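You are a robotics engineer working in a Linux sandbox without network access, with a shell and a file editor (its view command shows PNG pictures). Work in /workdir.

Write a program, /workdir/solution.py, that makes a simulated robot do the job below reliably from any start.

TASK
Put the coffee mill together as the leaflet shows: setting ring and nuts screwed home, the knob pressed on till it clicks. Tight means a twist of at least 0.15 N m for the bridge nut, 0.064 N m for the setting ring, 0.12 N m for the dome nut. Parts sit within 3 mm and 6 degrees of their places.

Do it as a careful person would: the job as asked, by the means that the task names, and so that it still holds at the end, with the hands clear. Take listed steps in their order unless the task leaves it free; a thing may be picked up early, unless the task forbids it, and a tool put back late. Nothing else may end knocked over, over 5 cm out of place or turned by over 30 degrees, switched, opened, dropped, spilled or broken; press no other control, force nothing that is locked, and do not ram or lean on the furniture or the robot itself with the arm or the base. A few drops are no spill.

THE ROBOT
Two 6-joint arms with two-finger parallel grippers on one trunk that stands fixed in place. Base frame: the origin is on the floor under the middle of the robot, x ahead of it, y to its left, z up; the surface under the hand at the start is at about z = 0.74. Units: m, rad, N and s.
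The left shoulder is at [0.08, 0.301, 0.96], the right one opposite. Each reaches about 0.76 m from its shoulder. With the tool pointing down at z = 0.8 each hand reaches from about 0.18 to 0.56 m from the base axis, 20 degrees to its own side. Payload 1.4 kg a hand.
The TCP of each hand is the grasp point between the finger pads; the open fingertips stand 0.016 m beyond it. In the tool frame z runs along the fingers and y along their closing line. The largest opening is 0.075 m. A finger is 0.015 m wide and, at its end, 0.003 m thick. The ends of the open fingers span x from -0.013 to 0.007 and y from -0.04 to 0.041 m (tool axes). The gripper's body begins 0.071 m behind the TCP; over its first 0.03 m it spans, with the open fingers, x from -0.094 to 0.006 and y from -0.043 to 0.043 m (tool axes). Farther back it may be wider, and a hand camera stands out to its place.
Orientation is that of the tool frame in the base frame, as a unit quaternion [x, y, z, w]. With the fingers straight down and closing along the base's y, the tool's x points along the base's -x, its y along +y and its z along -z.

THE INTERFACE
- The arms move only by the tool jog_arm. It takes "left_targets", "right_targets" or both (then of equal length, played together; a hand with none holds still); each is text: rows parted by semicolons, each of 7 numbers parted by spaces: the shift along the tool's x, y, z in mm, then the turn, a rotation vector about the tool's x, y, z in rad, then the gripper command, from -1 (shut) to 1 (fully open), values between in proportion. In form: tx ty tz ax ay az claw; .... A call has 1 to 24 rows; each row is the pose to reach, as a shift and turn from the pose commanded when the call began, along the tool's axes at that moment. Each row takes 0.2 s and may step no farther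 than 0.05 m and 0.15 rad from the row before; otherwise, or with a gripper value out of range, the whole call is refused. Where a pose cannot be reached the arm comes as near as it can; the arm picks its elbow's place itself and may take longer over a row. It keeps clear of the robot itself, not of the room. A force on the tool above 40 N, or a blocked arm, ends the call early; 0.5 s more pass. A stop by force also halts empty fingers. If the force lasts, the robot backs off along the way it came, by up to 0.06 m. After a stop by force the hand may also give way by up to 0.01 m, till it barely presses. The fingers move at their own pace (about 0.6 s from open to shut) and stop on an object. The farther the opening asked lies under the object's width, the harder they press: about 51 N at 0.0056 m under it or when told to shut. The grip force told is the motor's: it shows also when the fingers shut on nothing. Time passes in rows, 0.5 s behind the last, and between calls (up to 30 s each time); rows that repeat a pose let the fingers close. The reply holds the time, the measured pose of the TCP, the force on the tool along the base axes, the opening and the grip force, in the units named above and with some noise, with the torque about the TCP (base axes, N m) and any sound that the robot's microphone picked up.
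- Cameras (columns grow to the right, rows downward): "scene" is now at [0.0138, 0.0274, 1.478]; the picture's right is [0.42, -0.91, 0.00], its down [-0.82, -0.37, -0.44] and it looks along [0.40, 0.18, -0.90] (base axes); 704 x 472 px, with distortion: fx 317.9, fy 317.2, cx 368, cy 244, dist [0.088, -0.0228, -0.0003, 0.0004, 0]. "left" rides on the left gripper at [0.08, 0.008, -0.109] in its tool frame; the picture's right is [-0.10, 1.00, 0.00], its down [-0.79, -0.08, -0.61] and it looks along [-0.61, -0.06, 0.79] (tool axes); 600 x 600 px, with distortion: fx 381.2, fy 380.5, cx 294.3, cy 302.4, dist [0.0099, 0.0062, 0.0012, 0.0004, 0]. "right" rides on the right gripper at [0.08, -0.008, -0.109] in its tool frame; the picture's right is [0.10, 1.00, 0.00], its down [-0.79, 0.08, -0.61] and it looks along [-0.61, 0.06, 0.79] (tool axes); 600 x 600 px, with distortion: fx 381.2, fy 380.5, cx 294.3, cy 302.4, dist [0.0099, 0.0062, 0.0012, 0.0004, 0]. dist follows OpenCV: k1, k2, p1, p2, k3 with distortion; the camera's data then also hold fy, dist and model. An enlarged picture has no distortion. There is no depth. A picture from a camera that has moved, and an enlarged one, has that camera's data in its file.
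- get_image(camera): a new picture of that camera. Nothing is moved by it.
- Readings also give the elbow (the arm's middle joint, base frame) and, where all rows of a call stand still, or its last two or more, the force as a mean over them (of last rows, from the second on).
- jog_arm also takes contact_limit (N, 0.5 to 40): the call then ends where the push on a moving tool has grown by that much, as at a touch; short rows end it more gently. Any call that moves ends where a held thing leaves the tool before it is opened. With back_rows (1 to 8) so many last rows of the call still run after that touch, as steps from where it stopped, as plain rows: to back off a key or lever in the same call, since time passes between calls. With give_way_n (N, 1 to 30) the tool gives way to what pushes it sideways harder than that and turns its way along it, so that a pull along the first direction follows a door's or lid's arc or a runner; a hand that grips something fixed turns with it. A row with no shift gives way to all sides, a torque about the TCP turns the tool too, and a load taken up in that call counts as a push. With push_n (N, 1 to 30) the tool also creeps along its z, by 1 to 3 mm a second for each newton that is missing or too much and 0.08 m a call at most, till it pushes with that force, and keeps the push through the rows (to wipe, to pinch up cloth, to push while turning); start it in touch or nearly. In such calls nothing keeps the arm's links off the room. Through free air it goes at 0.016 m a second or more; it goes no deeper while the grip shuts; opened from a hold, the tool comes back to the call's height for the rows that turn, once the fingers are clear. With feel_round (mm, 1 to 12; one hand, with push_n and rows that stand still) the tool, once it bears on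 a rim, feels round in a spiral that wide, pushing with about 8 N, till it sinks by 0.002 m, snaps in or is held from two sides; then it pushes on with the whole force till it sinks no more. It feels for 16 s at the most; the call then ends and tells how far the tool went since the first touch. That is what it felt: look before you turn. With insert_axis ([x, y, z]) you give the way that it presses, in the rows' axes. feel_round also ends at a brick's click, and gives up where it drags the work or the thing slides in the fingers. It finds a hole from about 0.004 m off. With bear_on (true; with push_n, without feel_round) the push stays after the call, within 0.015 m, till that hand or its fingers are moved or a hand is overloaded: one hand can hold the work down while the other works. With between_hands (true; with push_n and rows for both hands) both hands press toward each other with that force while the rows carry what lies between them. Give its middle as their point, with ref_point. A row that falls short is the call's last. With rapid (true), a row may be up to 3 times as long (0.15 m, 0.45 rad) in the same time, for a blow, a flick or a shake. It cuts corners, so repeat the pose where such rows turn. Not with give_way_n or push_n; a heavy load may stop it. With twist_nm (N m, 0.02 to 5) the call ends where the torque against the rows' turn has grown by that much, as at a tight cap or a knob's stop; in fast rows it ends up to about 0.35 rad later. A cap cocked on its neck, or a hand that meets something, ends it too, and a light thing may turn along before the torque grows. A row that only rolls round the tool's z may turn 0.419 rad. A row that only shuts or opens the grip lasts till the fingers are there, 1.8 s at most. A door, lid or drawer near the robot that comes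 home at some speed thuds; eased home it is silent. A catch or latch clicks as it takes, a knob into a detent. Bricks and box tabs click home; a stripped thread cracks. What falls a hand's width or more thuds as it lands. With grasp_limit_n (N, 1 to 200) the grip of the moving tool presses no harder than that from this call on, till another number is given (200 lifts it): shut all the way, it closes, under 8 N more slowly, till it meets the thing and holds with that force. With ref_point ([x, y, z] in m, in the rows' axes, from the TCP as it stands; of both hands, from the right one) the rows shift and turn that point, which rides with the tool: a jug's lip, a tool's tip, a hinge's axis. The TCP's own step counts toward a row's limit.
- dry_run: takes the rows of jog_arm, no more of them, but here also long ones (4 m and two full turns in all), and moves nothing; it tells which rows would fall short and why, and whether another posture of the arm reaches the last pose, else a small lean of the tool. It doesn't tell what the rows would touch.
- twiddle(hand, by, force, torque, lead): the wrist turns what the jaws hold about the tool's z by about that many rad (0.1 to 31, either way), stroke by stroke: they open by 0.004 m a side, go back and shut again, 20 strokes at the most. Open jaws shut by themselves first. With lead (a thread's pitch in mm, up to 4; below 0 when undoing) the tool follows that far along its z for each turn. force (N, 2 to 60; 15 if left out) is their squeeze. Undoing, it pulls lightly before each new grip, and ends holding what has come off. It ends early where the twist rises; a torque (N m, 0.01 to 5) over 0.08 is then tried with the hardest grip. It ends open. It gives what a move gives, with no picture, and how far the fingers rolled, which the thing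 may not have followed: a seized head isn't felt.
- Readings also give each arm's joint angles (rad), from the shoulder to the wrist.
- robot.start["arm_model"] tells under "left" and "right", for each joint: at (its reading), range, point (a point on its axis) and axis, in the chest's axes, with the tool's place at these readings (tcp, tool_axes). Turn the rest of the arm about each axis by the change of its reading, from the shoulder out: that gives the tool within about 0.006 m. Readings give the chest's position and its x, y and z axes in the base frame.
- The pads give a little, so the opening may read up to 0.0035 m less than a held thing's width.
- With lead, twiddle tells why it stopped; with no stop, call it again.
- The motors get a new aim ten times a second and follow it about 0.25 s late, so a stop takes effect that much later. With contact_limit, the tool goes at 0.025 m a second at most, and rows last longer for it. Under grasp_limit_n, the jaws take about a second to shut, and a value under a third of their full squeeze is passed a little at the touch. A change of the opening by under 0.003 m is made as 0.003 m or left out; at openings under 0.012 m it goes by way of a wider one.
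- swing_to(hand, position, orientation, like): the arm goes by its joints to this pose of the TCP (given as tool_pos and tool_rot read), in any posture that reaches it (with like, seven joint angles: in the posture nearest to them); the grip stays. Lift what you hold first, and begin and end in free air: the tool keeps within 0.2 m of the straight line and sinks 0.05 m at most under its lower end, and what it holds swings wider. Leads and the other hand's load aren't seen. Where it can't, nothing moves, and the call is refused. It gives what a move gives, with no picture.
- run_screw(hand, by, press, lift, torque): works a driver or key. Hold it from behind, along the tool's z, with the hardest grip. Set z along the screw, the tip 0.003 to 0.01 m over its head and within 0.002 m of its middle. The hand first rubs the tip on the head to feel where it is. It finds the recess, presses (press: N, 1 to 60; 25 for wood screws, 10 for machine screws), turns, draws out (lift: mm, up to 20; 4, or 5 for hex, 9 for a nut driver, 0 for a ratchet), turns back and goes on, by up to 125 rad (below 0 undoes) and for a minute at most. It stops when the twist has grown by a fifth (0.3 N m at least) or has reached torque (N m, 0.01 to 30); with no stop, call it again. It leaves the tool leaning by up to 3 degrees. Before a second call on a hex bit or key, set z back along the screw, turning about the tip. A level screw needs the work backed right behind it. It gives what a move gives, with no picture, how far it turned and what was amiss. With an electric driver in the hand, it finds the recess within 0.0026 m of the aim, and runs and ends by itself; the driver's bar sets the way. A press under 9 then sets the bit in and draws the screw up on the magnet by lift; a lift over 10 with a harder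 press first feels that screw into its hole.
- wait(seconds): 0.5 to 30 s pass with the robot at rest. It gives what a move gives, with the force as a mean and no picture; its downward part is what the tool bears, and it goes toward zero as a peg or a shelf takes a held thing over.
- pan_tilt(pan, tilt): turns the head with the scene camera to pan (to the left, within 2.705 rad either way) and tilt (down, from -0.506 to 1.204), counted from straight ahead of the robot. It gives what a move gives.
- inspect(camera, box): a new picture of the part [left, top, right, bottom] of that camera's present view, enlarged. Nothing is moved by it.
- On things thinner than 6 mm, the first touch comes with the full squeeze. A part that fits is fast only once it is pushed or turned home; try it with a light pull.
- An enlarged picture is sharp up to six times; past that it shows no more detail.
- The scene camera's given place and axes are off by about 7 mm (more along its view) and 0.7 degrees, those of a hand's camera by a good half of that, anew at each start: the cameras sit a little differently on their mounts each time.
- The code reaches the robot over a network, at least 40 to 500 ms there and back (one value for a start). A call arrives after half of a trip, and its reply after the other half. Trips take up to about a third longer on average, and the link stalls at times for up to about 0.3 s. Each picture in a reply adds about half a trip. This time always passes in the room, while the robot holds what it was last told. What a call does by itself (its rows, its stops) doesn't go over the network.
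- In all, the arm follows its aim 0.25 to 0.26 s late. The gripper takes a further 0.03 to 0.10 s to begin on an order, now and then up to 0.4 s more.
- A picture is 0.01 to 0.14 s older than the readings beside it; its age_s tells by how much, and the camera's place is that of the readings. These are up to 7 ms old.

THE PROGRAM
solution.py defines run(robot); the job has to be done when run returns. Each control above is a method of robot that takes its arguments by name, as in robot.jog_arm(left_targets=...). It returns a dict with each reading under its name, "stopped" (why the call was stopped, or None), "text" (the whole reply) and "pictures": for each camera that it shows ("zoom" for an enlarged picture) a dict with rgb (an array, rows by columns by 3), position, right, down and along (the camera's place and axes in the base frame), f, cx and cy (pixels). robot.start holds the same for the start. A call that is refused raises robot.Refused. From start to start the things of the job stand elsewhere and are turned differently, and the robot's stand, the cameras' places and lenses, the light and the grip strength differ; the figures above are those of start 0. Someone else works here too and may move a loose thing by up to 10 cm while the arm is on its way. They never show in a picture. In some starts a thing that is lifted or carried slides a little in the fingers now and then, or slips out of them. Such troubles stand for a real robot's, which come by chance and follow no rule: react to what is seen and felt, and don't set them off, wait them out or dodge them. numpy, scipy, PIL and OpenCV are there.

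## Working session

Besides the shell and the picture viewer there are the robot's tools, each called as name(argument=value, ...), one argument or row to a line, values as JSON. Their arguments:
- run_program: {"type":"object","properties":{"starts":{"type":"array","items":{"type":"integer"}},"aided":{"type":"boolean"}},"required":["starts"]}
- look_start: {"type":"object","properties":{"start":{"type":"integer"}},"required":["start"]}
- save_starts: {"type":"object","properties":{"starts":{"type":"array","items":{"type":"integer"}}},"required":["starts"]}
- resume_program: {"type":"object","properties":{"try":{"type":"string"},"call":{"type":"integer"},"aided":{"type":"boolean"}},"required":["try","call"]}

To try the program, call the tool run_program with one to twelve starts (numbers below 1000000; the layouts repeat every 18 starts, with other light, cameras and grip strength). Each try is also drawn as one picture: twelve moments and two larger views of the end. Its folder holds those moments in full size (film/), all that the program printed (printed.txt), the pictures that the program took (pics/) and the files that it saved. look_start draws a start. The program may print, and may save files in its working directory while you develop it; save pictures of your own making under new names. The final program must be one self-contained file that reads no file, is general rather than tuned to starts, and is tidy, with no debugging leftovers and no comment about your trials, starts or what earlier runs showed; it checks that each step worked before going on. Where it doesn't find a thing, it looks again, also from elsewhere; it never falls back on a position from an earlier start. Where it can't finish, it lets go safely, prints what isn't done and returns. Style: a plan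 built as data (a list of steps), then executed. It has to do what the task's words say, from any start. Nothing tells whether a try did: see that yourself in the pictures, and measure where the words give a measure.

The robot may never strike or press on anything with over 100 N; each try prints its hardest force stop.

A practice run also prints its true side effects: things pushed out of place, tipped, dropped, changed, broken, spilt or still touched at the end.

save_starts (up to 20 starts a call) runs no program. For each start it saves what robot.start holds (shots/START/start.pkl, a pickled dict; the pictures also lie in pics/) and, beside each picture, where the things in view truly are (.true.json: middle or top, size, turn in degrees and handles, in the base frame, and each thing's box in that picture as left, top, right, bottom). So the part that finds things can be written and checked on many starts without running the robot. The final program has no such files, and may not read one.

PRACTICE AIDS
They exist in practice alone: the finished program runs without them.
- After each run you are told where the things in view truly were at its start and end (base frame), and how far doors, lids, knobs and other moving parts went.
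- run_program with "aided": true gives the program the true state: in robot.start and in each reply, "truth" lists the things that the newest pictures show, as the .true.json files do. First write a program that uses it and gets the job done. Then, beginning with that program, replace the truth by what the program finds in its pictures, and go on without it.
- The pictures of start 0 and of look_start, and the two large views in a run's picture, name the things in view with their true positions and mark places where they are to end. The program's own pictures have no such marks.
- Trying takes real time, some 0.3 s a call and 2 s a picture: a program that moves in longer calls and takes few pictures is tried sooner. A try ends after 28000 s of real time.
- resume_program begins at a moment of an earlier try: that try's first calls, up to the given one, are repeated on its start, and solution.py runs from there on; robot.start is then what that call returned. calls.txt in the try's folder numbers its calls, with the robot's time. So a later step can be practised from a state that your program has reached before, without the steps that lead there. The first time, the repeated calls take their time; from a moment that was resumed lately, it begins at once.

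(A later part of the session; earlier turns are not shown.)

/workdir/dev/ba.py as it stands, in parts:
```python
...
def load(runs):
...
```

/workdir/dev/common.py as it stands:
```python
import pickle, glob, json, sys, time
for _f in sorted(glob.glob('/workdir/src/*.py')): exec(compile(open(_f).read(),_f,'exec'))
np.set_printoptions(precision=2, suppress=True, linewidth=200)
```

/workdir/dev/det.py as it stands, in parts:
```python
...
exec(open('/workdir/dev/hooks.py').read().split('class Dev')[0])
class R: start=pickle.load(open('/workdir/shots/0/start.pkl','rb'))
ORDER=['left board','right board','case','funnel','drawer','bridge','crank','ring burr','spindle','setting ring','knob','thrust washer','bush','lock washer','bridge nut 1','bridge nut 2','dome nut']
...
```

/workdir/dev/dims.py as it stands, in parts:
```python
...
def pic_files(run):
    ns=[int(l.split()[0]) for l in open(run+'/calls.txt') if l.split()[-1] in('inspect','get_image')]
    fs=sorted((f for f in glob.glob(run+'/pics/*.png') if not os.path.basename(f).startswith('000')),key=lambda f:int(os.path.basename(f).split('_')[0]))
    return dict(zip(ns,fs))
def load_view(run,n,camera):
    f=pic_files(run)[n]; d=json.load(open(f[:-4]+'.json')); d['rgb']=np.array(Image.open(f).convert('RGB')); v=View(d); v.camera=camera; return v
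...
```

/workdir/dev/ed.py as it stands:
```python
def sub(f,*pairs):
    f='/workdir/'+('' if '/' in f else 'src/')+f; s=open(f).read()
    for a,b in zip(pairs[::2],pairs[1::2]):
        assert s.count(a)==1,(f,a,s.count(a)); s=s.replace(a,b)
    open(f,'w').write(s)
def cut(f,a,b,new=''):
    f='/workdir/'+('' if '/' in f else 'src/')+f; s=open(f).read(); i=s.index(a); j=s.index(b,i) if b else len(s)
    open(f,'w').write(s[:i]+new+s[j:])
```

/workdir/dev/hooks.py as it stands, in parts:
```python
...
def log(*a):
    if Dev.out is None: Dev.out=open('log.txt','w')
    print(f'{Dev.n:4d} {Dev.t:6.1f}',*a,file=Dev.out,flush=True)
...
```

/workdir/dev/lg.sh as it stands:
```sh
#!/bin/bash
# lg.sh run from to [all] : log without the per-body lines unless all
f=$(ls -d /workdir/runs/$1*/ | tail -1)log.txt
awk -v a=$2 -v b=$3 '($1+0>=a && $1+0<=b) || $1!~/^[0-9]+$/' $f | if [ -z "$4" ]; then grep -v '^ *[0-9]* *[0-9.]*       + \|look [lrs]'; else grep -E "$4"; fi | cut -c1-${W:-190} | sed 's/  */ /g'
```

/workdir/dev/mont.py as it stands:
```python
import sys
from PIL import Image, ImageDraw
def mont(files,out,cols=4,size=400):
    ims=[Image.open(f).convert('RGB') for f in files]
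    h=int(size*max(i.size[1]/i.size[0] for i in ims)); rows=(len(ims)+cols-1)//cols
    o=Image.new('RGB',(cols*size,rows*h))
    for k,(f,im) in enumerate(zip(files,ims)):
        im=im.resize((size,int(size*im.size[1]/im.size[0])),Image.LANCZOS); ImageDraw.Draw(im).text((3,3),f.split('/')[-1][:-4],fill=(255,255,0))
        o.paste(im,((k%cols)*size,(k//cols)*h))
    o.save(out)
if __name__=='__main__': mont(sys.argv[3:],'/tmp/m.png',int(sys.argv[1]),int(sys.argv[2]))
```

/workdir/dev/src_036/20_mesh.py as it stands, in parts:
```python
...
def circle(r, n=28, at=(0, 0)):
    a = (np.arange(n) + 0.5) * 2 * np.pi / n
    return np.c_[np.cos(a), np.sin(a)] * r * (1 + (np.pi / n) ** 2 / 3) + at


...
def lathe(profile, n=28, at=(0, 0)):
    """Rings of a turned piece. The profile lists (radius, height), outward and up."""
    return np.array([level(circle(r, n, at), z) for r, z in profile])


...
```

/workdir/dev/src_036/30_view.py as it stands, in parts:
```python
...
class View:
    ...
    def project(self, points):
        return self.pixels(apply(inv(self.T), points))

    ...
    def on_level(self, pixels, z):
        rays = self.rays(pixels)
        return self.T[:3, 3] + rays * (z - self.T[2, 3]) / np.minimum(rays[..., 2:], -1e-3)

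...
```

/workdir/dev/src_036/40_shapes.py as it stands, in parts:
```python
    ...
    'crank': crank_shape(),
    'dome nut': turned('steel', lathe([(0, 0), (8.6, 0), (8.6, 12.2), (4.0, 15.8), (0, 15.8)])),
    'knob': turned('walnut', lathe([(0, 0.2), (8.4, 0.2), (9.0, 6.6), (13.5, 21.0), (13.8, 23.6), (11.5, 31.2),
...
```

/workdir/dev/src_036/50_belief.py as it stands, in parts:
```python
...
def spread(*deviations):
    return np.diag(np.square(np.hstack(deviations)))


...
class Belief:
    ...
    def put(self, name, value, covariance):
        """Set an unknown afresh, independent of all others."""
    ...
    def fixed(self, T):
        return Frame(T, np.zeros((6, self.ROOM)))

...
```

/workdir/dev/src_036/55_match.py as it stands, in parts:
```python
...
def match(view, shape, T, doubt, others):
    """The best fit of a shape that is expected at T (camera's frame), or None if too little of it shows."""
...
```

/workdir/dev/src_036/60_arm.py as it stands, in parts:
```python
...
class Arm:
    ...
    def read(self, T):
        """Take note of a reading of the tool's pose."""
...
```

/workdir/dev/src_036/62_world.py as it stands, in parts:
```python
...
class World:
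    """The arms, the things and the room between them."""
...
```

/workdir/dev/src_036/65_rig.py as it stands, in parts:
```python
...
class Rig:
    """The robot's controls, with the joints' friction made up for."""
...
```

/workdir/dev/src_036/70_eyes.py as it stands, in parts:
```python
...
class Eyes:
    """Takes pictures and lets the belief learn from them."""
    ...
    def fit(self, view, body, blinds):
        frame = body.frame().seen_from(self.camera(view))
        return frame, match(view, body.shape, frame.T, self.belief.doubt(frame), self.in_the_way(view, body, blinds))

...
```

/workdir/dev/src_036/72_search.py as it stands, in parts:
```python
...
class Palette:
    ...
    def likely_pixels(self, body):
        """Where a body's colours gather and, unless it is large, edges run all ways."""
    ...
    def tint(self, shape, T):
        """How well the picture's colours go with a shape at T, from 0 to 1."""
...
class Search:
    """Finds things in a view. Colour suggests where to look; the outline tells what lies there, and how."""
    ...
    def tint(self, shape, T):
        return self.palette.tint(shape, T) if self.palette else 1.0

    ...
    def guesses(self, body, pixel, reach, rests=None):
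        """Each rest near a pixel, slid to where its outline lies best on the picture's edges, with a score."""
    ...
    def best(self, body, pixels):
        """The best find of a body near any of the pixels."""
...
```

View /tmp/m.png

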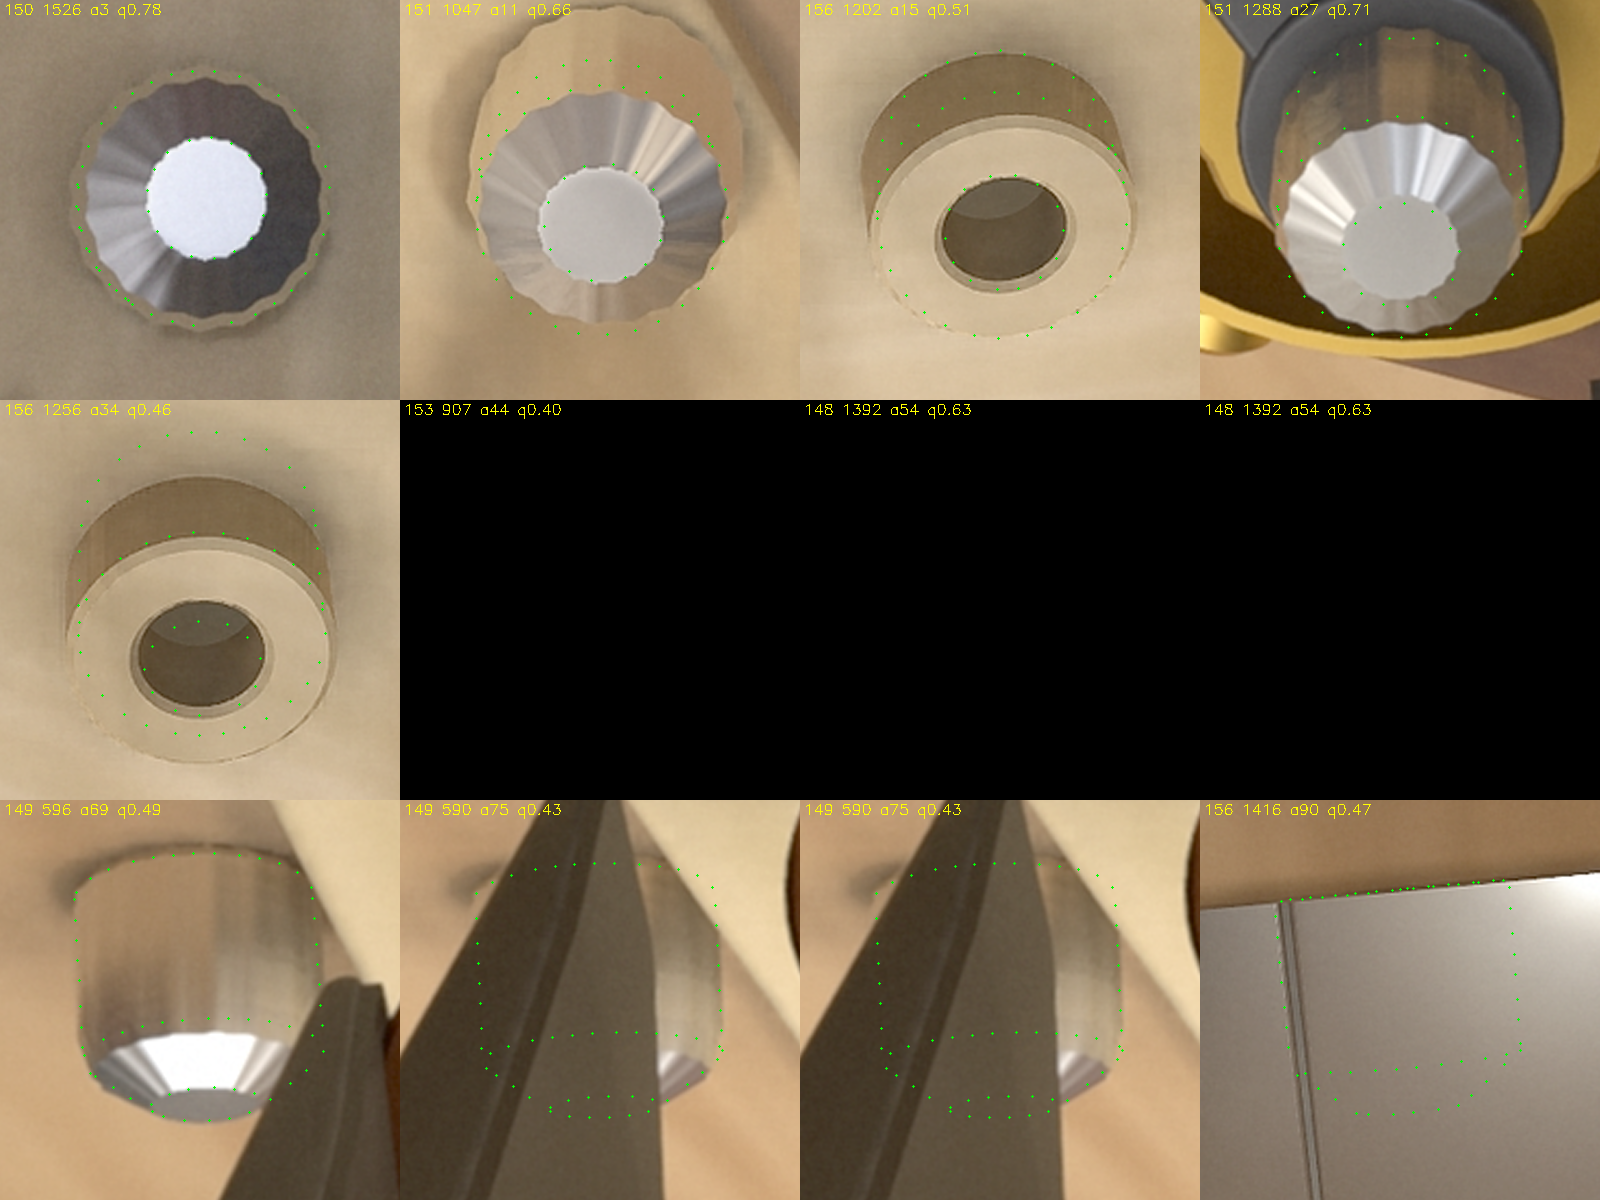

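```bash
cd /workdir && python3 - <<'EOF'
exec(open('/workdir/dev/ed.py').read())
sub('40_shapes.py',"lathe([(0, 0), (8.6, 0), (8.6, 12.2), (4.0, 15.8), (0, 15.8)])","lathe([(0, 9), (2.9, 9), (2.9, 0), (8.8, 0), (8.8, 8), (7.9, 13), (3.9, 16), (0, 16)])")
EOF
sed -n 40,70p dev/dims.py; python3 dev/dims.py 'dome nut' '036_start14[78]' '036_start15[0-3]'
```

```text
        tr=Trace(v,sh,c['fit'],others,400)
        if len(tr.points)<30: continue
        e=sh.ends[tr.edges]; u=(np.linalg.norm(tr.points-e[:,1],axis=1)/np.linalg.norm(e[:,0]-e[:,1],axis=1))[:,None]
        d=D[:,tr.edges,0]*u+D[:,tr.edges,1]*(1-u); Jp=np.einsum('pnk,nk->np',d@c['fit'][:3,:3].T,tr.slopes[:,:3])
        off,st=peaks(v.contrast(tr.pixels,tr.normals,int(.002*tr.zoom)+3)); data.append((tr.slopes[:,:6]/tr.zoom*1e3,Jp/tr.zoom,off/tr.zoom*1e3,st))
    x=np.zeros(len(par)); X=[np.zeros(6) for _ in data]; Pp=np.linalg.inv(spread([.0012]*3,[.008]*3))
    for wd in (.9,.7,.55,.45,.35,.3,.25,.25,.25,.25):
        H=np.eye(len(par))/1.0**2; g=np.zeros(len(par)); keep=[]; hit=np.zeros(len(par)); cnt=hit.copy()
        for k,(Jx,Jp,off,st) in enumerate(data):
            near=st*np.exp(-.5*((off-(Jx@X[k]+Jp@x)[:,None])/wd)**2); tot=near.sum(1); y=(near*off).sum(1)/(tot+1e-12); w=tot/(tot+.15)/wd**2*.2
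            A=Jx.T@(Jx*w[:,None])+Pp; B=Jx.T@(Jp*w[:,None]); b=Jx.T@(w*y); Ai=np.linalg.inv(A)
            H+=Jp.T@(Jp*w[:,None])-B.T@Ai@B; g+=Jp.T@(w*y)-B.T@Ai@b; keep.append((Ai,B,b)); m=np.abs(Jp)>.3; hit+=near.max(1)@m; cnt+=m.sum(0)
        x=np.linalg.solve(H,g); X=[Ai@(b-B@x) for Ai,B,b in keep]
    sd=np.sqrt(np.diag(np.linalg.inv(H)))
    print(kind,len(data),'views:',' '.join(f'{p[0]}{p[1]}>{p[1]+d:.1f}({s:.1f},q{h/max(n,1):.1f})' for p,d,s,h,n in zip(par,x,sd,hit,cnt) if n>15))Traceback (most recent call last):
  File "/workdir/dev/dims.py", line 37, in <module>
    v=load_view(run,s['n'],s['camera']); back=inv(s['T'])
  File "/workdir/dev/dims.py", line 11, in load_view
    f=pic_files(run)[n]; d=json.load(open(f[:-4]+'.json')); d['rgb']=np.array(Image.open(f).convert('RGB')); v=View(d); v.camera=camera; return v
      ~~~~~~~~~~~~~~^^^
KeyError: 1198
```

```bash
cd /workdir && for r in 147 148 156; do ls runs/036_start$r/pics/*.png | wc -l; grep -c "inspect\|get_image" runs/036_start$r/calls.txt; tail -2 runs/036_start$r/calls.txt; grep -c REFUSED runs/036_start$r/log.txt; done; ls runs/036_start147/pics | tail -4
```

```text
354
351
1507 2321.3 s jog_arm
1508 2322.2 s jog_arm
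1
353
350
1414 2182.2 s swing_to
1415 2187.8 s jog_arm
1
527
524
1531 2337.4 s swing_to
1532 2341.2 s jog_arm
1
972_zoom.json
972_zoom.png
986_zoom.json
986_zoom.png
```

```bash
cd /workdir && python3 - <<'EOF'
exec(open('/workdir/dev/ed.py').read())
sub('dev/dims.py',"ns=[int(l.split()[0]) for l in open(run+'/calls.txt') if l.split()[-1] in('inspect','get_image')]","ns=[c['n'] for c in pickle.load(open(run+'/calls.pkl','rb')) if c['name'] in('inspect','get_image')]")
EOF
python3 dev/dims.py 'dome nut' '036_start14[78]' '036_start15[0-3]'; for k in knob 'bridge nut' bush spindle 'setting ring' 'lock washer' 'thrust washer' 'ring burr' funnel; do python3 dev/dims.py "$k" '036_start14[78]' '036_start15[0-3]'; done
```

```text
dome nut 58 views: z0.0>0.0(0.3,q0.7) z13.0>13.0(0.2,q0.8) z16.0>15.7(0.2,q0.8) r3.9>4.0(0.0,q0.8) r7.9>8.1(0.0,q0.7) r8.8>8.9(0.0,q0.6)
knob 60 views: z0.2>0.3(0.2,q0.8) z6.6>7.5(0.4,q0.5) z21.0>19.0(0.3,q0.6) z23.6>25.1(0.2,q0.5) z31.2>31.3(0.2,q0.8) z33.9>34.2(0.3,q0.9) r8.4>8.6(0.0,q0.7) r9.0>9.7(0.1,q0.7) r11.5>11.5(0.0,q0.8) r13.6>13.3(0.1,q0.7) r13.9>14.0(0.0,q0.8)
bridge nut 58 views: z0.0>0.4(0.2,q0.8) z0.6>0.4(0.2,q0.8) z10.3>10.1(0.2,q0.8) z10.9>10.1(0.2,q0.8) r3.5>3.3(0.0,q0.7) r9.0>9.6(0.0,q0.8) r9.6>9.7(0.0,q0.8)
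bush 57 views: z0.2>0.2(0.3,q0.5) z6.2>6.5(0.3,q0.8) z14.0>14.0(0.2,q0.9) z14.8>14.1(0.2,q0.8) r4.4>4.4(0.0,q0.7) r6.9>7.0(0.1,q0.6) r10.3>10.8(0.0,q0.8) r10.9>10.8(0.0,q0.8)
spindle 60 views: z0.0>-0.2(0.3,q0.4) z5.0>5.3(0.3,q0.5) z10.0>9.8(0.3,q0.8) z27.0>27.0(0.3,q0.8) z82.2>83.1(0.2,q0.6) z83.0>82.0(0.2,q0.5) z94.1>94.4(0.2,q0.7) z103.2>103.4(0.2,q0.8) r2.4>2.5(0.0,q0.7) r3.1>3.1(0.0,q0.5) r3.9>4.0(0.0,q0.7) r4.0>3.9(0.1,q0.4) r6.8>6.8(0.0,q0.8) r13.6>13.6(0.0,q0.7)
setting ring 60 views: z0.0>0.4(0.2,q0.7) z0.7>0.4(0.2,q0.7) z8.2>8.4(0.2,q0.7) z8.9>8.6(0.2,q0.6) r4.3>4.3(0.0,q0.6) r17.1>17.5(0.0,q0.7) r17.8>17.6(0.0,q0.7)
lock washer 58 views: z0.0>1.6(0.3,q0.8) z1.8>1.6(0.3,q0.8) r4.6>4.6(0.0,q0.7) r11.9>11.9(0.0,q0.8)
thrust washer 60 views: z0.0>0.1(0.2,q0.7) z1.9>2.0(0.2,q0.8) r4.6>4.6(0.0,q0.8) r14.1>14.1(0.0,q0.8)
ring burr 60 views: z0.0>0.7(0.4,q0.5) z17.4>17.7(0.3,q0.8) z17.9>17.7(0.3,q0.8) r15.0>14.5(0.0,q0.5) r18.7>18.8(0.0,q0.8) r21.4>21.6(0.0,q0.9) r21.9>21.6(0.0,q0.8)
funnel 60 views: z0.3>1.2(0.3,q0.7) z8.5>10.4(0.3,q0.3) z8.7>8.1(0.3,q0.6) z35.8>35.6(0.2,q0.8) r22.6>22.0(0.0,q0.7) r26.0>26.4(0.1,q0.6) r39.8>39.8(0.1,q0.9) r41.9>42.0(0.1,q0.8)
```

```bash
cd /workdir && python3 - <<'EOF'
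exec(open('/workdir/dev/ed.py').read())
sub('40_shapes.py',"(8.8, 0), (8.8, 8), (7.9, 13), (3.9, 16), (0, 16)])","(8.9, 0), (8.9, 8), (8.05, 13), (4.0, 15.8), (0, 15.8)])")
EOF
W=170 dev/lg.sh 036_start148 1333 1400 'TROUB|took|ROUTE|SLIDE|LINED|PASS|BLOCK|DONE|stopped|CRANK|LETGO|VIEW|heard' | head -22;  W=170 dev/lg.sh 036_start153 1254 1310 'TROUB|LINED|PASS|BLOCK|DONE|stopped|CRANK|LETGO|VIEW|heard' | head; python3 dev/crops.py knob '036_*' 8
```

```text
1333 2053.8 DONE screw dome nut [0.52 0.06 0.27] [([0.331, 0.134, 0.897], -5.0, 0)]
1333 2053.8 ROUTE knob right lean 47 direct [ 0.12 1.05 1.24 0.48 -0.74 -1.05] 0.2s
1345 2068.2 took knob 0.0263 35.4 [ 0. 0. 0.3 -0.2 -0.7 0.1]
1352 2080.7 CRANK False err 8 0 -0 tilt 0/0 yaw -0
1352 2080.7 TROUBLE the pin of the crank is not seen
1357 2093.7 CRANK True err 8 0 -0 tilt 0/0 yaw 0
1373 2108.3 LINED knob [ 0.3 -0.2 -0.1 0.9 0.3 0. ] z 167.2
1374 2110.6 PASSED 164.6 [1.3 0.1 7.2 0.3 0.2 0. ] Mz -0.01 F [2.3 1.9 0.2] lead [ -3. -1. 3. -3. -13. -3.] open 0.026 58.8
1376 2113.7 jog_arm {'heard': 'snap'}
1380 2118.8 LETGO
1384 2125.1 VIEW right [0.39 0.07 0.91] True [ 0.79 0.49 1.41 0.91 -0.07 0.99]
1388 2130.7 VIEW right [0.39 0.07 0.91] True [ 0.86 0.5 1.4 0.91 0. -0.84]
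1392 2135.4 VIEW right [0.39 0.07 0.91] True [0.84 0.66 1.09 1.18 0.02 0.21]
1393 2135.4 TROUBLE the knob does not sit right
1393 2135.4 DONE press knob [1.81 3.15 1.32] [([0.379, 0.068, 0.906], 40.0, 0)]
1254 1961.7 DONE screw dome nut [ 0.39 -0.07 0.06] [([0.338, 0.095, 0.897], 90.0, 0)]
1278 1995.0 CRANK False err -4 -2 -0 tilt 0/0 yaw -0
1278 1995.0 TROUBLE the pin of the crank is not seen
1284 2010.2 CRANK True err -4 -1 -0 tilt 0/0 yaw 0
1299 2023.2 LINED knob [ 0. 0.5 -0.4 0.4 -0. -0. ] z 167.6
1300 2025.3 PASSED 164.6 [-0.6 -0.8 5.2 0.1 0.5 -0. ] Mz 0.04 F [ 0.4 -0.6 2.4] lead [ 2. 14. 8. -1. -11. -2.] open 0.0261 53.1
1303 2029.8 jog_arm {'heard': 'snap'}
1307 2034.7 LETGO
1308 2034.7 DONE press knob [0.25 1.53 0.31] [([0.387, 0.029, 0.906], -110.0, 0)]
```

View /tmp/m.png

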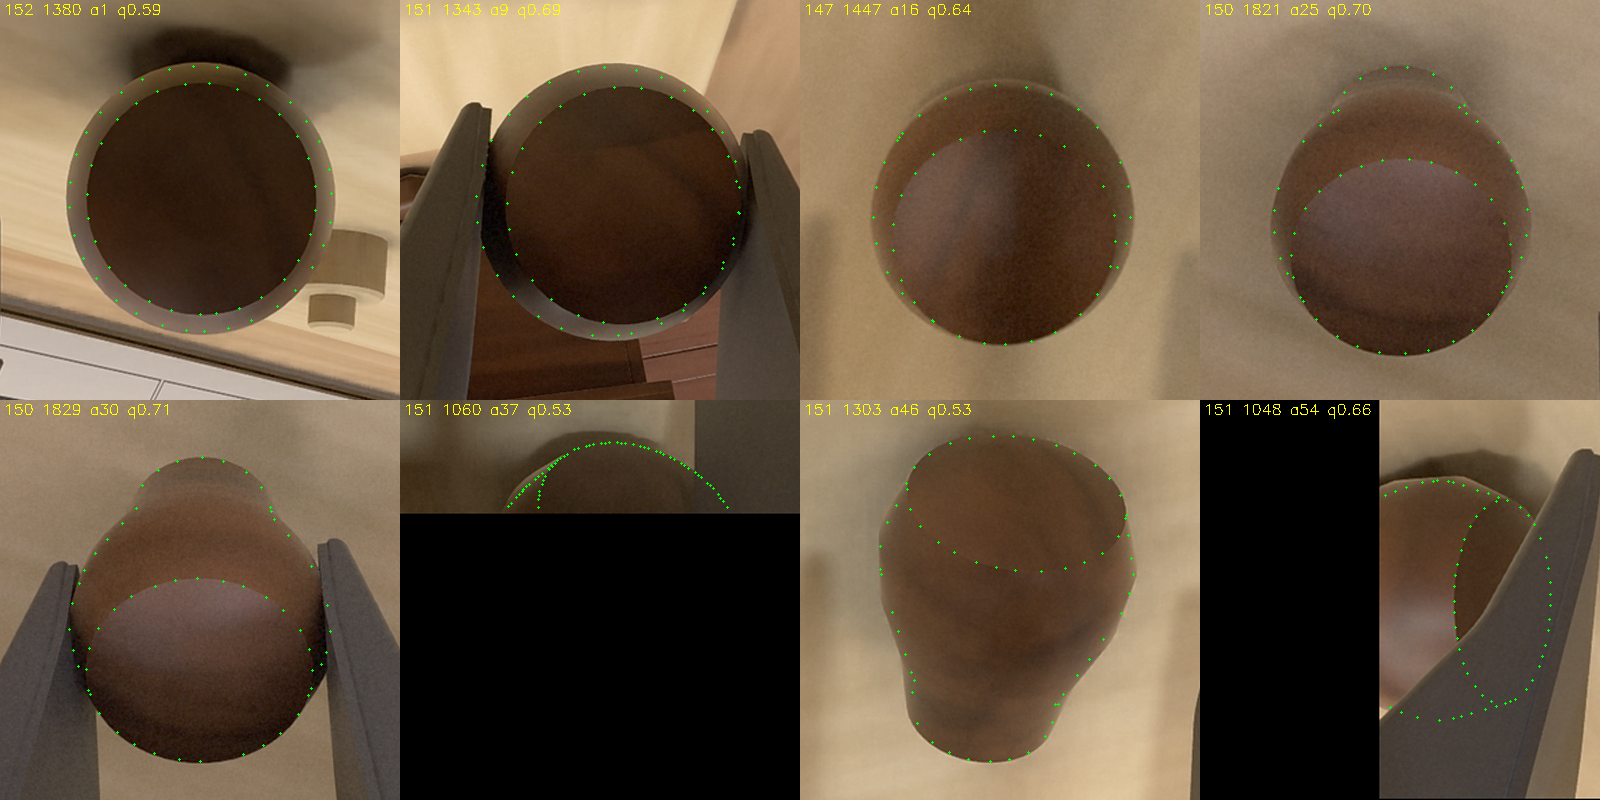

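```bash
cd /workdir && awk '$1==1352' runs/036_start148/log.txt | grep "crank" | cut -c1-130 | head -4; awk '$1==1278' runs/036_start153/log.txt | grep "crank" | cut -c1-130 | head -3; W=170 dev/lg.sh 036_start145 449 900 'TROUB|took|ROUTE|CONF|DONE|stopped|FOUND' | head -40; grep "MISSING" runs/036_start145/log.txt | head -2
```

```text
1352 2080.7       - crank          n 38 q0.48 s 0.2 mv [-0.  -0.1 -0.1  0.   0.3 -1.7] err -0.9 -4.5 -0.3 tilt 0.4/0 yaw -14.5
1352 2080.7       - crank          n 48 q0.44 s 1.9 mv [-0.   0.   0.  -0.4 -0.9  6.3] err 14.9 7.0 -0.2 tilt 0.4/0 yaw 14.1
1352 2080.7       - crank          n 65 q0.31 s 2.9 mv [ 0.1  0.1 -0.1  0.5  1.1 -7.7] err -10.5 -6.9 -0.4 tilt 0.4/0 yaw -28.9
1352 2080.7       - crank          n 59 q0.38 s20.2 mv [-0.   0.  -0.  -1.3 -2.9 20.4] err 20.3 15.3 -0.1 tilt 0.4/0 yaw 28.4
1278 1995.0       - crank          n 28 q0.47 s 0.3 mv [ 0.   0.   0.   0.2  0.4 -2.3] err -12.9 -6.3 -0.1 tilt 0.2/0 yaw -14.8
1278 1995.0       - crank          n 44 q0.25 s 1.0 mv [ 0.1 -0.1 -0.2 -0.4 -0.8  4.3] err 3.1 5.1 -0.2 tilt 0.2/0 yaw 13.9
1278 1995.0       - crank          n 71 q0.22 s 0.4 mv [ 0.  -0.  -0.1 -0.2 -0.5  2.8] err -22.4 -8.7 -0.1 tilt 0.2/0 yaw -29.1
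 449 749.8 DONE screw bridge nut 1 [0.05 0.19 0.08] [([0.303, 0.242, 0.862], 176.0, 0), ([0.188, 0.456, 0.745], -69.0, 0)]
 487 808.8 FOUND bridge nut 2 0.57 [ 0.35 -0.09 0.76] err 48 -330 -102 tilt 87/0
 487 808.8 TROUBLE no way to bring the bridge nut 2 to its place
 492 842.7 TROUBLE the bridge nut 2 is not where it was
 540 925.7 FOUND bridge nut 2 0.48 [0.15 0.58 0.75] err -40 124 5 tilt 94/0
 540 925.7 ROUTE bridge nut 2 left lean 44 [0.48 0.09 0.75] [1.59 0.49 2.31 0.36 0.77 1.61] 5.5s
 544 936.7 FOUND bridge nut 2 0.63 [0.2 0.62 0.75] err 13 169 1 tilt 15/0
 544 936.7 CONFIRM bridge nut 2 False err 13 169 1 tilt 15/0
 544 936.7 ROUTE bridge nut 2 left lean 5 direct [ 1.33 0.56 2.07 0.49 0.09 -1.82] 2.9s
 549 950.5 TROUBLE the bridge nut 2 is not where it was
 605 1047.1 FOUND bridge nut 2 0.56 [ 0.37 -0.38 0.75] err 66 -622 -112 tilt 93/0
 605 1047.1 ROUTE bridge nut 2 right lean 33 [0.24 0.02 0.75] [-0.61 0.89 1.72 0.88 -0.46 0.88] 6.4s
 609 1060.7 FOUND bridge nut 2 0.46 [ 0.32 -0.38 0.75] err 18 -624 -113 tilt 91/0
 609 1060.7 CONFIRM bridge nut 2 False err 18 -624 -113 tilt 91/0
 609 1060.7 ROUTE bridge nut 2 right lean 31 [0.24 0. 0.75] [-0.74 0.7 2.11 0.6 -0.48 1.03] 6.5s
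 613 1072.7 TROUBLE the bridge nut 2 is not where it was
 669 1165.3 FOUND bridge nut 2 0.49 [ 0.37 -0.38 0.75] err 70 -622 -112 tilt 87/0
 669 1165.3 ROUTE bridge nut 2 right lean 37 [0.24 0. 0.75] [ 0.2 0.75 2.09 0.45 0.63 -1.32] 6.8s
 673 1178.3 TROUBLE the bridge nut 2 is not where it was
 709 1230.6 FOUND bridge nut 2 0.61 [ 0.19 -0.42 0.75] err -109 -662 -113 tilt 91/0
 709 1230.6 ROUTE bridge nut 2 right lean 31 [0.24 0. 0.75] [-0.47 0.74 2.08 0.84 0.18 -0.31] 6.3s
 713 1241.7 TROUBLE the bridge nut 2 is not where it was
 748 1289.7 FOUND bridge nut 2 0.47 [ 0.34 -0.42 0.75] err 33 -663 -113 tilt 87/0
 748 1289.7 ROUTE bridge nut 2 right lean 27 [0.24 0. 0.75] [-0.52 1.01 1.41 1.17 -0.14 0.17] 6.8s
 752 1302.5 TROUBLE the bridge nut 2 is not where it was
 818 1425.8 FOUND bridge nut 2 0.74 [ 0.35 -0.07 0.76] err 45 -317 -100 tilt 30/0
 818 1425.8 TROUBLE no way to bring the bridge nut 2 to its place
 827 1461.4 TROUBLE the bridge nut 2 is not where it was
 876 1546.9 FOUND bridge nut 2 0.47 [0.15 0.58 0.75] err -41 125 5 tilt 87/0
 876 1546.9 ROUTE bridge nut 2 left lean 27 [0.3 0.02 0.75] [ 0.94 0.77 1.9 0.76 -0.37 0.89] 8.5s
 880 1560.2 CONFIRM bridge nut 2 True err -41 125 5 tilt 88/0
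 897 1580.2 TROUBLE the bridge nut 2 is not between the fingers
  28   14.3 MISSING ['bridge nut 2']
 473  758.2 MISSING ['bridge nut 2']
```

```bash
cd /workdir && python3 - <<'EOF'
import cv2
im=cv2.imread('/workdir/runs/036_start145/ov/0028.jpg'); print(im.shape); k=1500/im.shape[1]; cv2.imwrite('/tmp/a.png',cv2.resize(im,None,fx=k,fy=k,interpolation=cv2.INTER_AREA))
EOF
python3 dev/mont.py 4 400 runs/036_start145/ov/{0487,0540,0543,0605,0669,0709,0748,0879}.jpg; W=100 dev/lg.sh 036_start145 449 610 'VIEW' | head -24
```

```text
(1348, 2878, 3)
 477 779.2 VIEW left [0.41 0.25 0.75] True [-0.06 0.51 1.76 0.94 0.04 1.68]
 483 796.5 VIEW right [ 0.26 -0.42 0.76] True [-0.45 -0.01 2.4 0.77 -0.03 1.73]
 487 808.8 VIEW right [ 0.26 -0.17 0.76] True [ 0.48 -0.03 2.41 0.77 -0.01 -1. ]
 490 842.7 VIEW right [ 0.35 -0.09 0.76] True [ 0.61 0.5 1.91 0.75 -0.03 1.22]
 521 875.1 VIEW left [0.41 0.25 0.75] True [-0.06 0.5 1.76 0.93 0.04 1.68]
 527 892.6 VIEW right [ 0.26 -0.42 0.76] True [-0.46 -0.01 2.41 0.77 -0.03 1.72]
 531 904.7 VIEW right [ 0.26 -0.17 0.76] True [ 0.47 -0.01 2.42 0.76 -0.02 -1.01]
 537 919.6 VIEW left [0.26 0.43 0.76] True [ 0.68 -0.01 2.4 0.8 0.03 0.59]
 540 925.7 VIEW left [0.26 0.69 0.76] True [1.14 0.66 1.48 1.05 0.03 0.53]
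 577 979.5 VIEW left [0.41 0.25 0.75] True [-0.06 0.5 1.76 0.94 0.04 1.68]
 583 996.8 VIEW right [ 0.26 -0.42 0.76] True [-0.45 0. 2.41 0.76 -0.03 1.73]
 587 1009.0 VIEW right [ 0.26 -0.17 0.76] True [ 0.48 -0.02 2.42 0.76 -0.02 -1. ]
 593 1023.6 VIEW left [0.26 0.43 0.76] True [ 0.68 -0.01 2.41 0.8 0.03 0.58]
 596 1029.7 VIEW left [0.26 0.69 0.76] True [1.14 0.66 1.48 1.05 0.02 0.53]
 602 1042.2 VIEW right [ 0.48 -0.03 0.76] True [ 0.5 0.6 1.67 0.67 -0.09 -0.19]
 605 1047.1 VIEW right [ 0.5 -0.32 0.76] True [-0.08 0.66 1.51 1. -0.01 -0.53]
```

View /tmp/a.png

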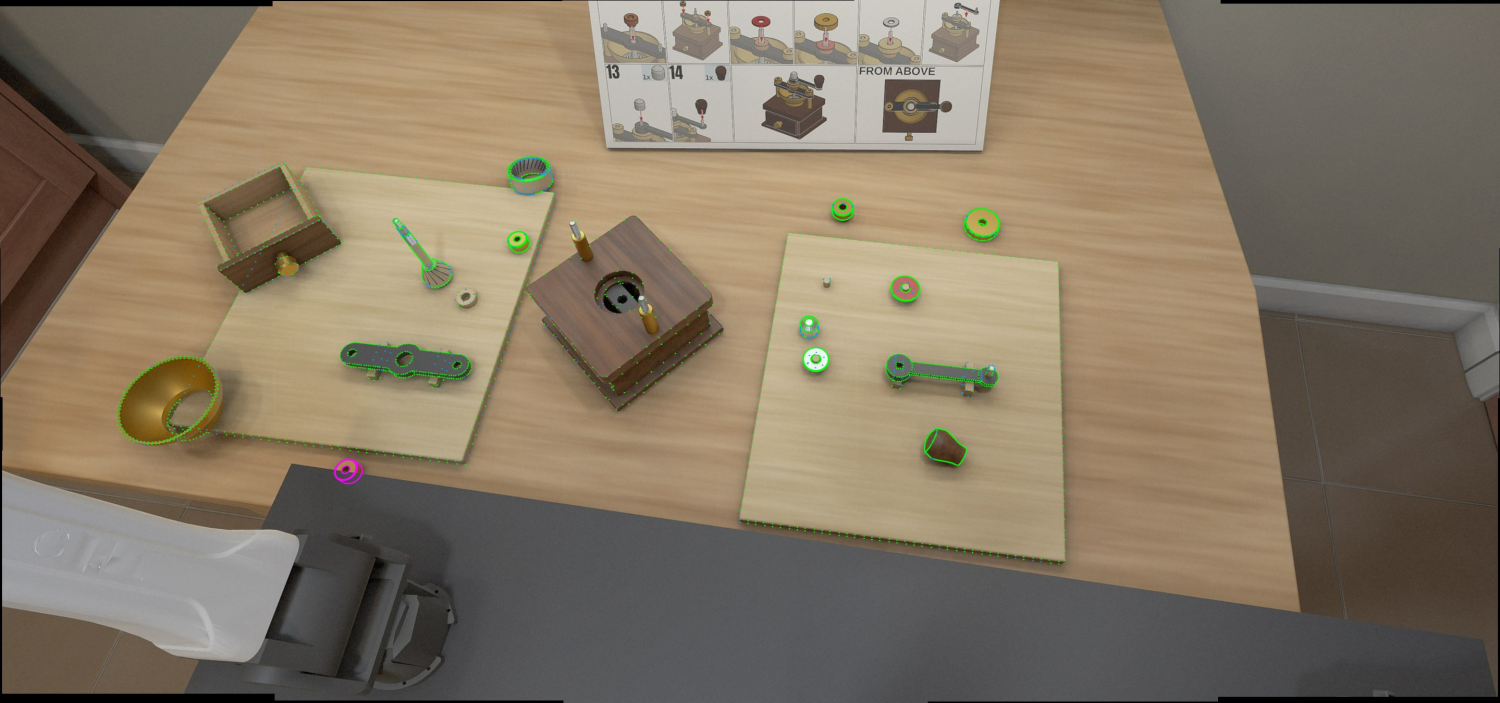

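View /tmp/m.png

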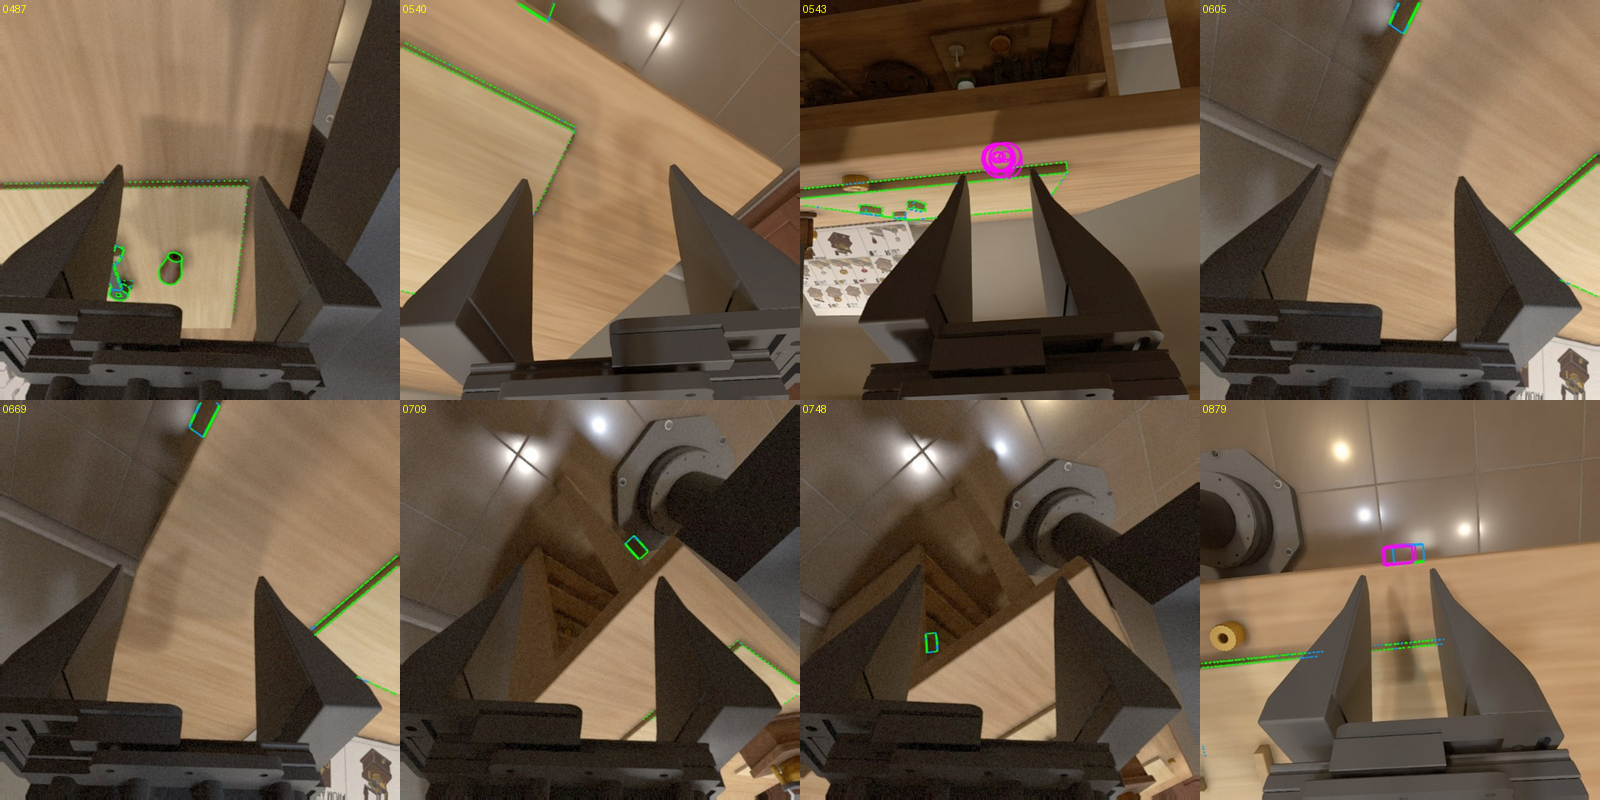

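```bash
cd /workdir && python3 - <<'EOF'
import glob,re,collections
D=collections.defaultdict(list)
for f in sorted(glob.glob('runs/03[56]*/log.txt')):
    L=open(f).read().split('\n')
    for i,l in enumerate(L):
        m=re.match(r' *(\d+) +\S+ CONFIRM (.*?) (True|False) err (\S+) (\S+) (\S+)',l)
        if not m: continue
        n=int(m[1]); nm=m[2]; e=max(abs(float(m[k])) for k in(4,5,6)); w=z=s='-'
        for p in L[max(i-60,0):i]:
            a=re.match(r' *(\d+) +\S+ +([+-]) '+nm+r' +n *\d+ q(\S+)',p)
            if a and int(a[1])==n-1: w=a[3][2:]+('' if a[2]=='+' else 'x')
            if a and int(a[1])==n: z=a[3][2:]+('' if a[2]=='+' else 'x')
            a=re.match(r' *(\d+) +\S+ +\? '+nm+r' m(\S+)',p)
            if a and int(a[1])==n: s=a[2][2:]
        D[nm.rstrip(' 12')].append(('!' if e>25 else '')+f'{w}/{z}/{s}')
for k,v in D.items(): print(k,len(v),' '.join(sorted(v,key=lambda x:x.split('/')[1])[:9]))
EOF
awk '$1==537 || $1==28' runs/036_start145/log.txt | grep "bridge nut" | cut -c1-120; python3 dev/mont.py 3 400 runs/036_start145/ov/{0537,0818,0477}.jpg
```

```text
case 46 68/57/- 61/57/- 63/61/- 71/61/- 70/62/- 71/62/- 71/62/- 69/62/- 68/62/-
drawer 40 10x/08x/69 63/56/- 65/57/- 65/58/- 64/59/- 67/59/- 65/60/- 64/60/- 67/61/-
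ring burr 37 08x/06x/69 78x/21x/75 57/44/36 57/45/45 57/46/46 62/47/51 65/48/41 51/48/58 67/48/49
spindle 121 52/43/36 50/43/40 50/43/42 51/44/38 54/44/39 48/44/45 52/44/42 56/45/40 49/45/43
funnel 19 61/76/74 61/77/74 58/77/74 61/78/75 60/78/75 68/79/79 62/79/78 69/79/78 71/81/82
bridge 18 80/74/- 81/74/- 80/75/- 80/75/- 80/75/- 74/75/- 84/75/- 81/76/- 79/76/-
bush 46 11x/10x/66 16x/17x/64 45/32x/38 66/57/65 64/58/72 64/61/75 67/62/65 73/65/59 64/66/74
bridge nut 48 !17x/12x/63 !34x/16x/13 !33x/25x/46 48/38x/47 64/49/72 64/55/64 72/57/58 66/58/61 67/60/61
thrust washer 25 10x/14x/80 83x/14x/79 15x/16x/76 09x/16x/83 08x/17x/82 11x/18x/83 84x/18x/82 89/75/79 82/79/84
setting ring 36 12x/06x/72 56/44/49 62/48/48 69/50/51 64/50/50 67/51/52 65/51/52 59/51/- 68/51/53
lock washer 25 03x/01x/62 77/62/62 78/62/76 68/63/72 81/66/66 27x/66x/81 79/67/82 84/68/73 62/69/75
crank 22 70/66/- 73/66/- 76/68/- 80/68/- 69/68/- 74/68/- 80/70/- 74/70/- 77/70/-
dome nut 35 !19x/17x/47 54/24x/41 50/24x/44 36x/26x/42 !34x/30x/51 !35x/32x/49 61/33x/46 39x/35x/54 50/35x/42
knob 25 69x/08x/72 61x/11x/66 72/37x/56 76/53/49 56/57/59 81/58/54 56/58/55 82/58/54 69/59/59
  28   14.3       ? bridge nut 1 m0.78 q0.78 [0.44 0.38 0.76] 0.3s
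  28   14.3 FOUND bridge nut 1 0.78 [0.44 0.38 0.76] err -3 1 0 tilt 0/0
  28   14.3       ? bridge nut 2 m0.42 q0.42 [0.19 0.46 0.74] 0.5s
  28   14.3 MISSING ['bridge nut 2']
 537  919.6       ? bridge nut 2 m0.38 q0.55 [0.37 0.41 0.76] 0.5s
 537  919.6 MISSING ['bridge nut 2']
```

View /tmp/m.png

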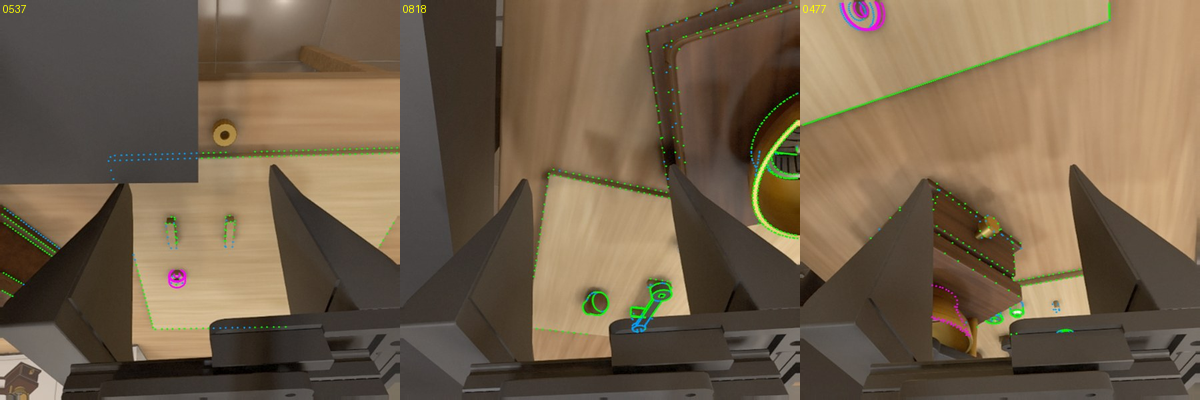

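```bash
cd /workdir && cat > dev/replay.py <<'EOF'
# helpers to replay a snapshot: w,eyes,view=scene(run,n)
import sys; ARGS=sys.argv[1:]; __name__='x'
exec(open('/workdir/dev/dims.py').read())
np.set_printoptions(precision=3,suppress=True,linewidth=200)
class R: start=pickle.load(open('/workdir/shots/0/start.pkl','rb'))
def scene(run,n):
    run='/workdir/runs/'+run; s=pickle.load(open(f'{run}/snap/{n:04d}.pkl','rb')); w=World(R.start); eyes=Eyes(Rig(R,w))
    w.belief.P*=0
    for k,T in s['bodies'].items(): w[k].put(T,spread([5e-4]*3,[.004]*3))
    v=load_view(run,n,s['camera']); v.T=s['T']; eyes.camera=lambda view: w.belief.fixed(s['T'])
    for h,(T,o,q) in s['arms'].items():
        a=w.arms[h]; a.q,a.opening=q,o; a.frame=lambda q=None,T=T: w.belief.fixed(T)
    return w,eyes,v,s
EOF
ls runs/036_start145/snap | head -2; cat > /tmp/t.py <<'EOF'
exec(open('/workdir/dev/replay.py').read())
w,eyes,v,s=scene('036_start145',537); se=Search(eyes,v); b=w['bridge nut 2']; px=se.palette.likely_pixels(b); print(px)
P=se.palette; im=np.hstack([P.free*255.,*[P.likeness[m]*255 for m in('brass','pine','table')]]); cv2.imwrite('/tmp/m.png',cv2.resize(im,None,fx=2,fy=2))
for p in px: g=se.guesses(b,p,.8); print(p,[round(x[0],2) for x in g[:3]])
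f=se.best(b,[np.array([337.,198])]); print(f.merit,f.fit.quality,se.tint(b.shape,f.rest.T))
EOF
python3 /tmp/t.py
```

```text
0028.pkl
0032.pkl
[[346.665 328.937]
 [263.936 411.666]
 [255.072 331.892]
 [337.801 116.207]
 [302.346 240.3  ]
 [399.848 228.481]
 [290.528 266.891]
 [376.211 116.207]]
[346.665 328.937] [np.float32(0.4), np.float32(0.39), np.float32(0.23)]
[263.936 411.666] [np.float32(0.48), np.float32(0.37), np.float32(0.37)]
[255.072 331.892] [np.float32(0.36), np.float32(0.35), np.float32(0.24)]
[337.801 116.207] [np.float32(0.34), np.float32(0.33), np.float32(0.25)]
[302.346 240.3  ] [np.float32(0.39), np.float32(0.39), np.float32(0.17)]
[399.848 228.481] [np.float32(0.24), np.float32(0.24), np.float32(0.23)]
[290.528 266.891] [np.float32(0.32), np.float32(0.3), np.float32(0.15)]
[376.211 116.207] [np.float32(0.28), np.float32(0.27), np.float32(0.19)]
-0.3039595862660195 0.0 0.0[ WARN:0@0.410] global loadsave.cpp:1063 imwrite_ Unsupported depth image for selected encoder is fallbacked to CV_8U.
```

View /tmp/m.png

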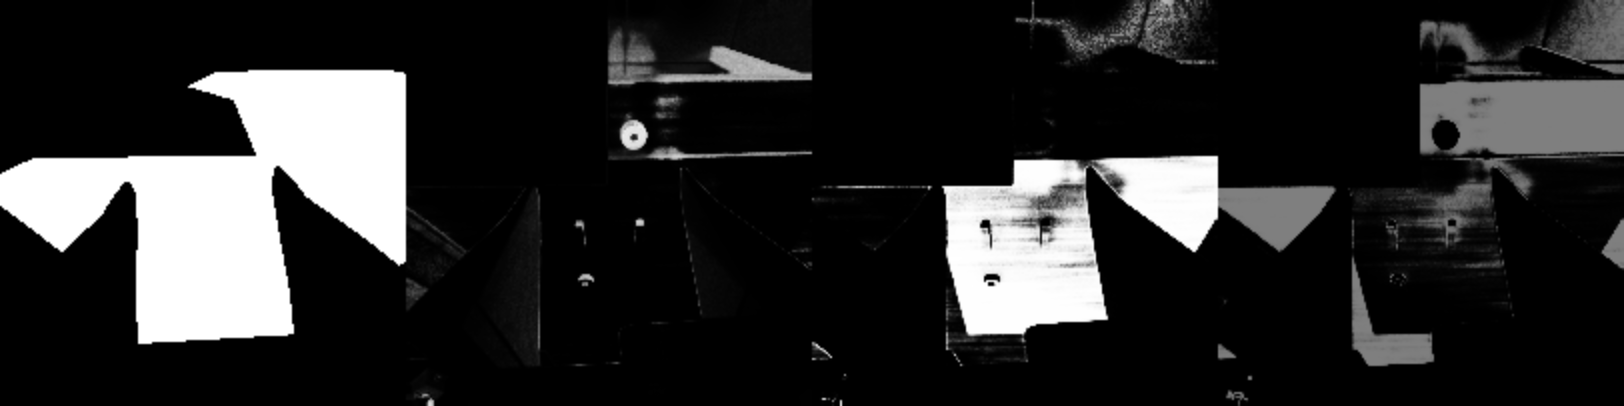

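```bash
cd /workdir && cat > /tmp/t.py <<'EOF'
exec(open('/workdir/dev/replay.py').read())
w,eyes,v,s=scene('036_start145',537)
for z in (.85,.866,.88,.893,.91): print(z,v.on_level(np.array([297.,273]),z))
print(v.T[:3,3])
run='/workdir/runs/036_start145'
for run in sorted(glob.glob('/workdir/runs/036_start14[5-8]')):
    c=[c for c in pickle.load(open(run+'/calls.pkl','rb')) if c['name']=='get_image' and c['args']['camera']=='scene'][0]
    v=load_view(run,c['n'],'scene'); v.T=v.told; im=cv2.resize((255*(v.rgb/255)**.6).astype(np.uint8),None,fx=2,fy=2,interpolation=cv2.INTER_CUBIC)
    for box,col in (((.15,.45,.866),(0,255,0)),((.2,.42,.893),(255,0,0))):
        x,y,z=box; P=np.vstack([np.linspace((x,-y,z),(x,y,z),60),np.linspace((x,y,z),(-.1,y,z),20),np.linspace((x,-y,z),(-.1,-y,z),20)])
        for p in v.project(P): cv2.circle(im,tuple(np.rint(p*2+.5).astype(int)),1,col,-1)
    ims=globals().setdefault('ims',[]); ims.append(im[480:880])
cv2.imwrite('/tmp/m.png',np.vstack(ims[:3])[...,::-1])
EOF
python3 /tmp/t.py
```

```text
0.85 [0.173 0.433 0.85 ]
0.866 [0.162 0.432 0.866]
0.88 [0.153 0.432 0.88 ]
0.893 [0.144 0.432 0.893]
0.91 [0.133 0.432 0.91 ]
[0.111 0.431 0.944]
```

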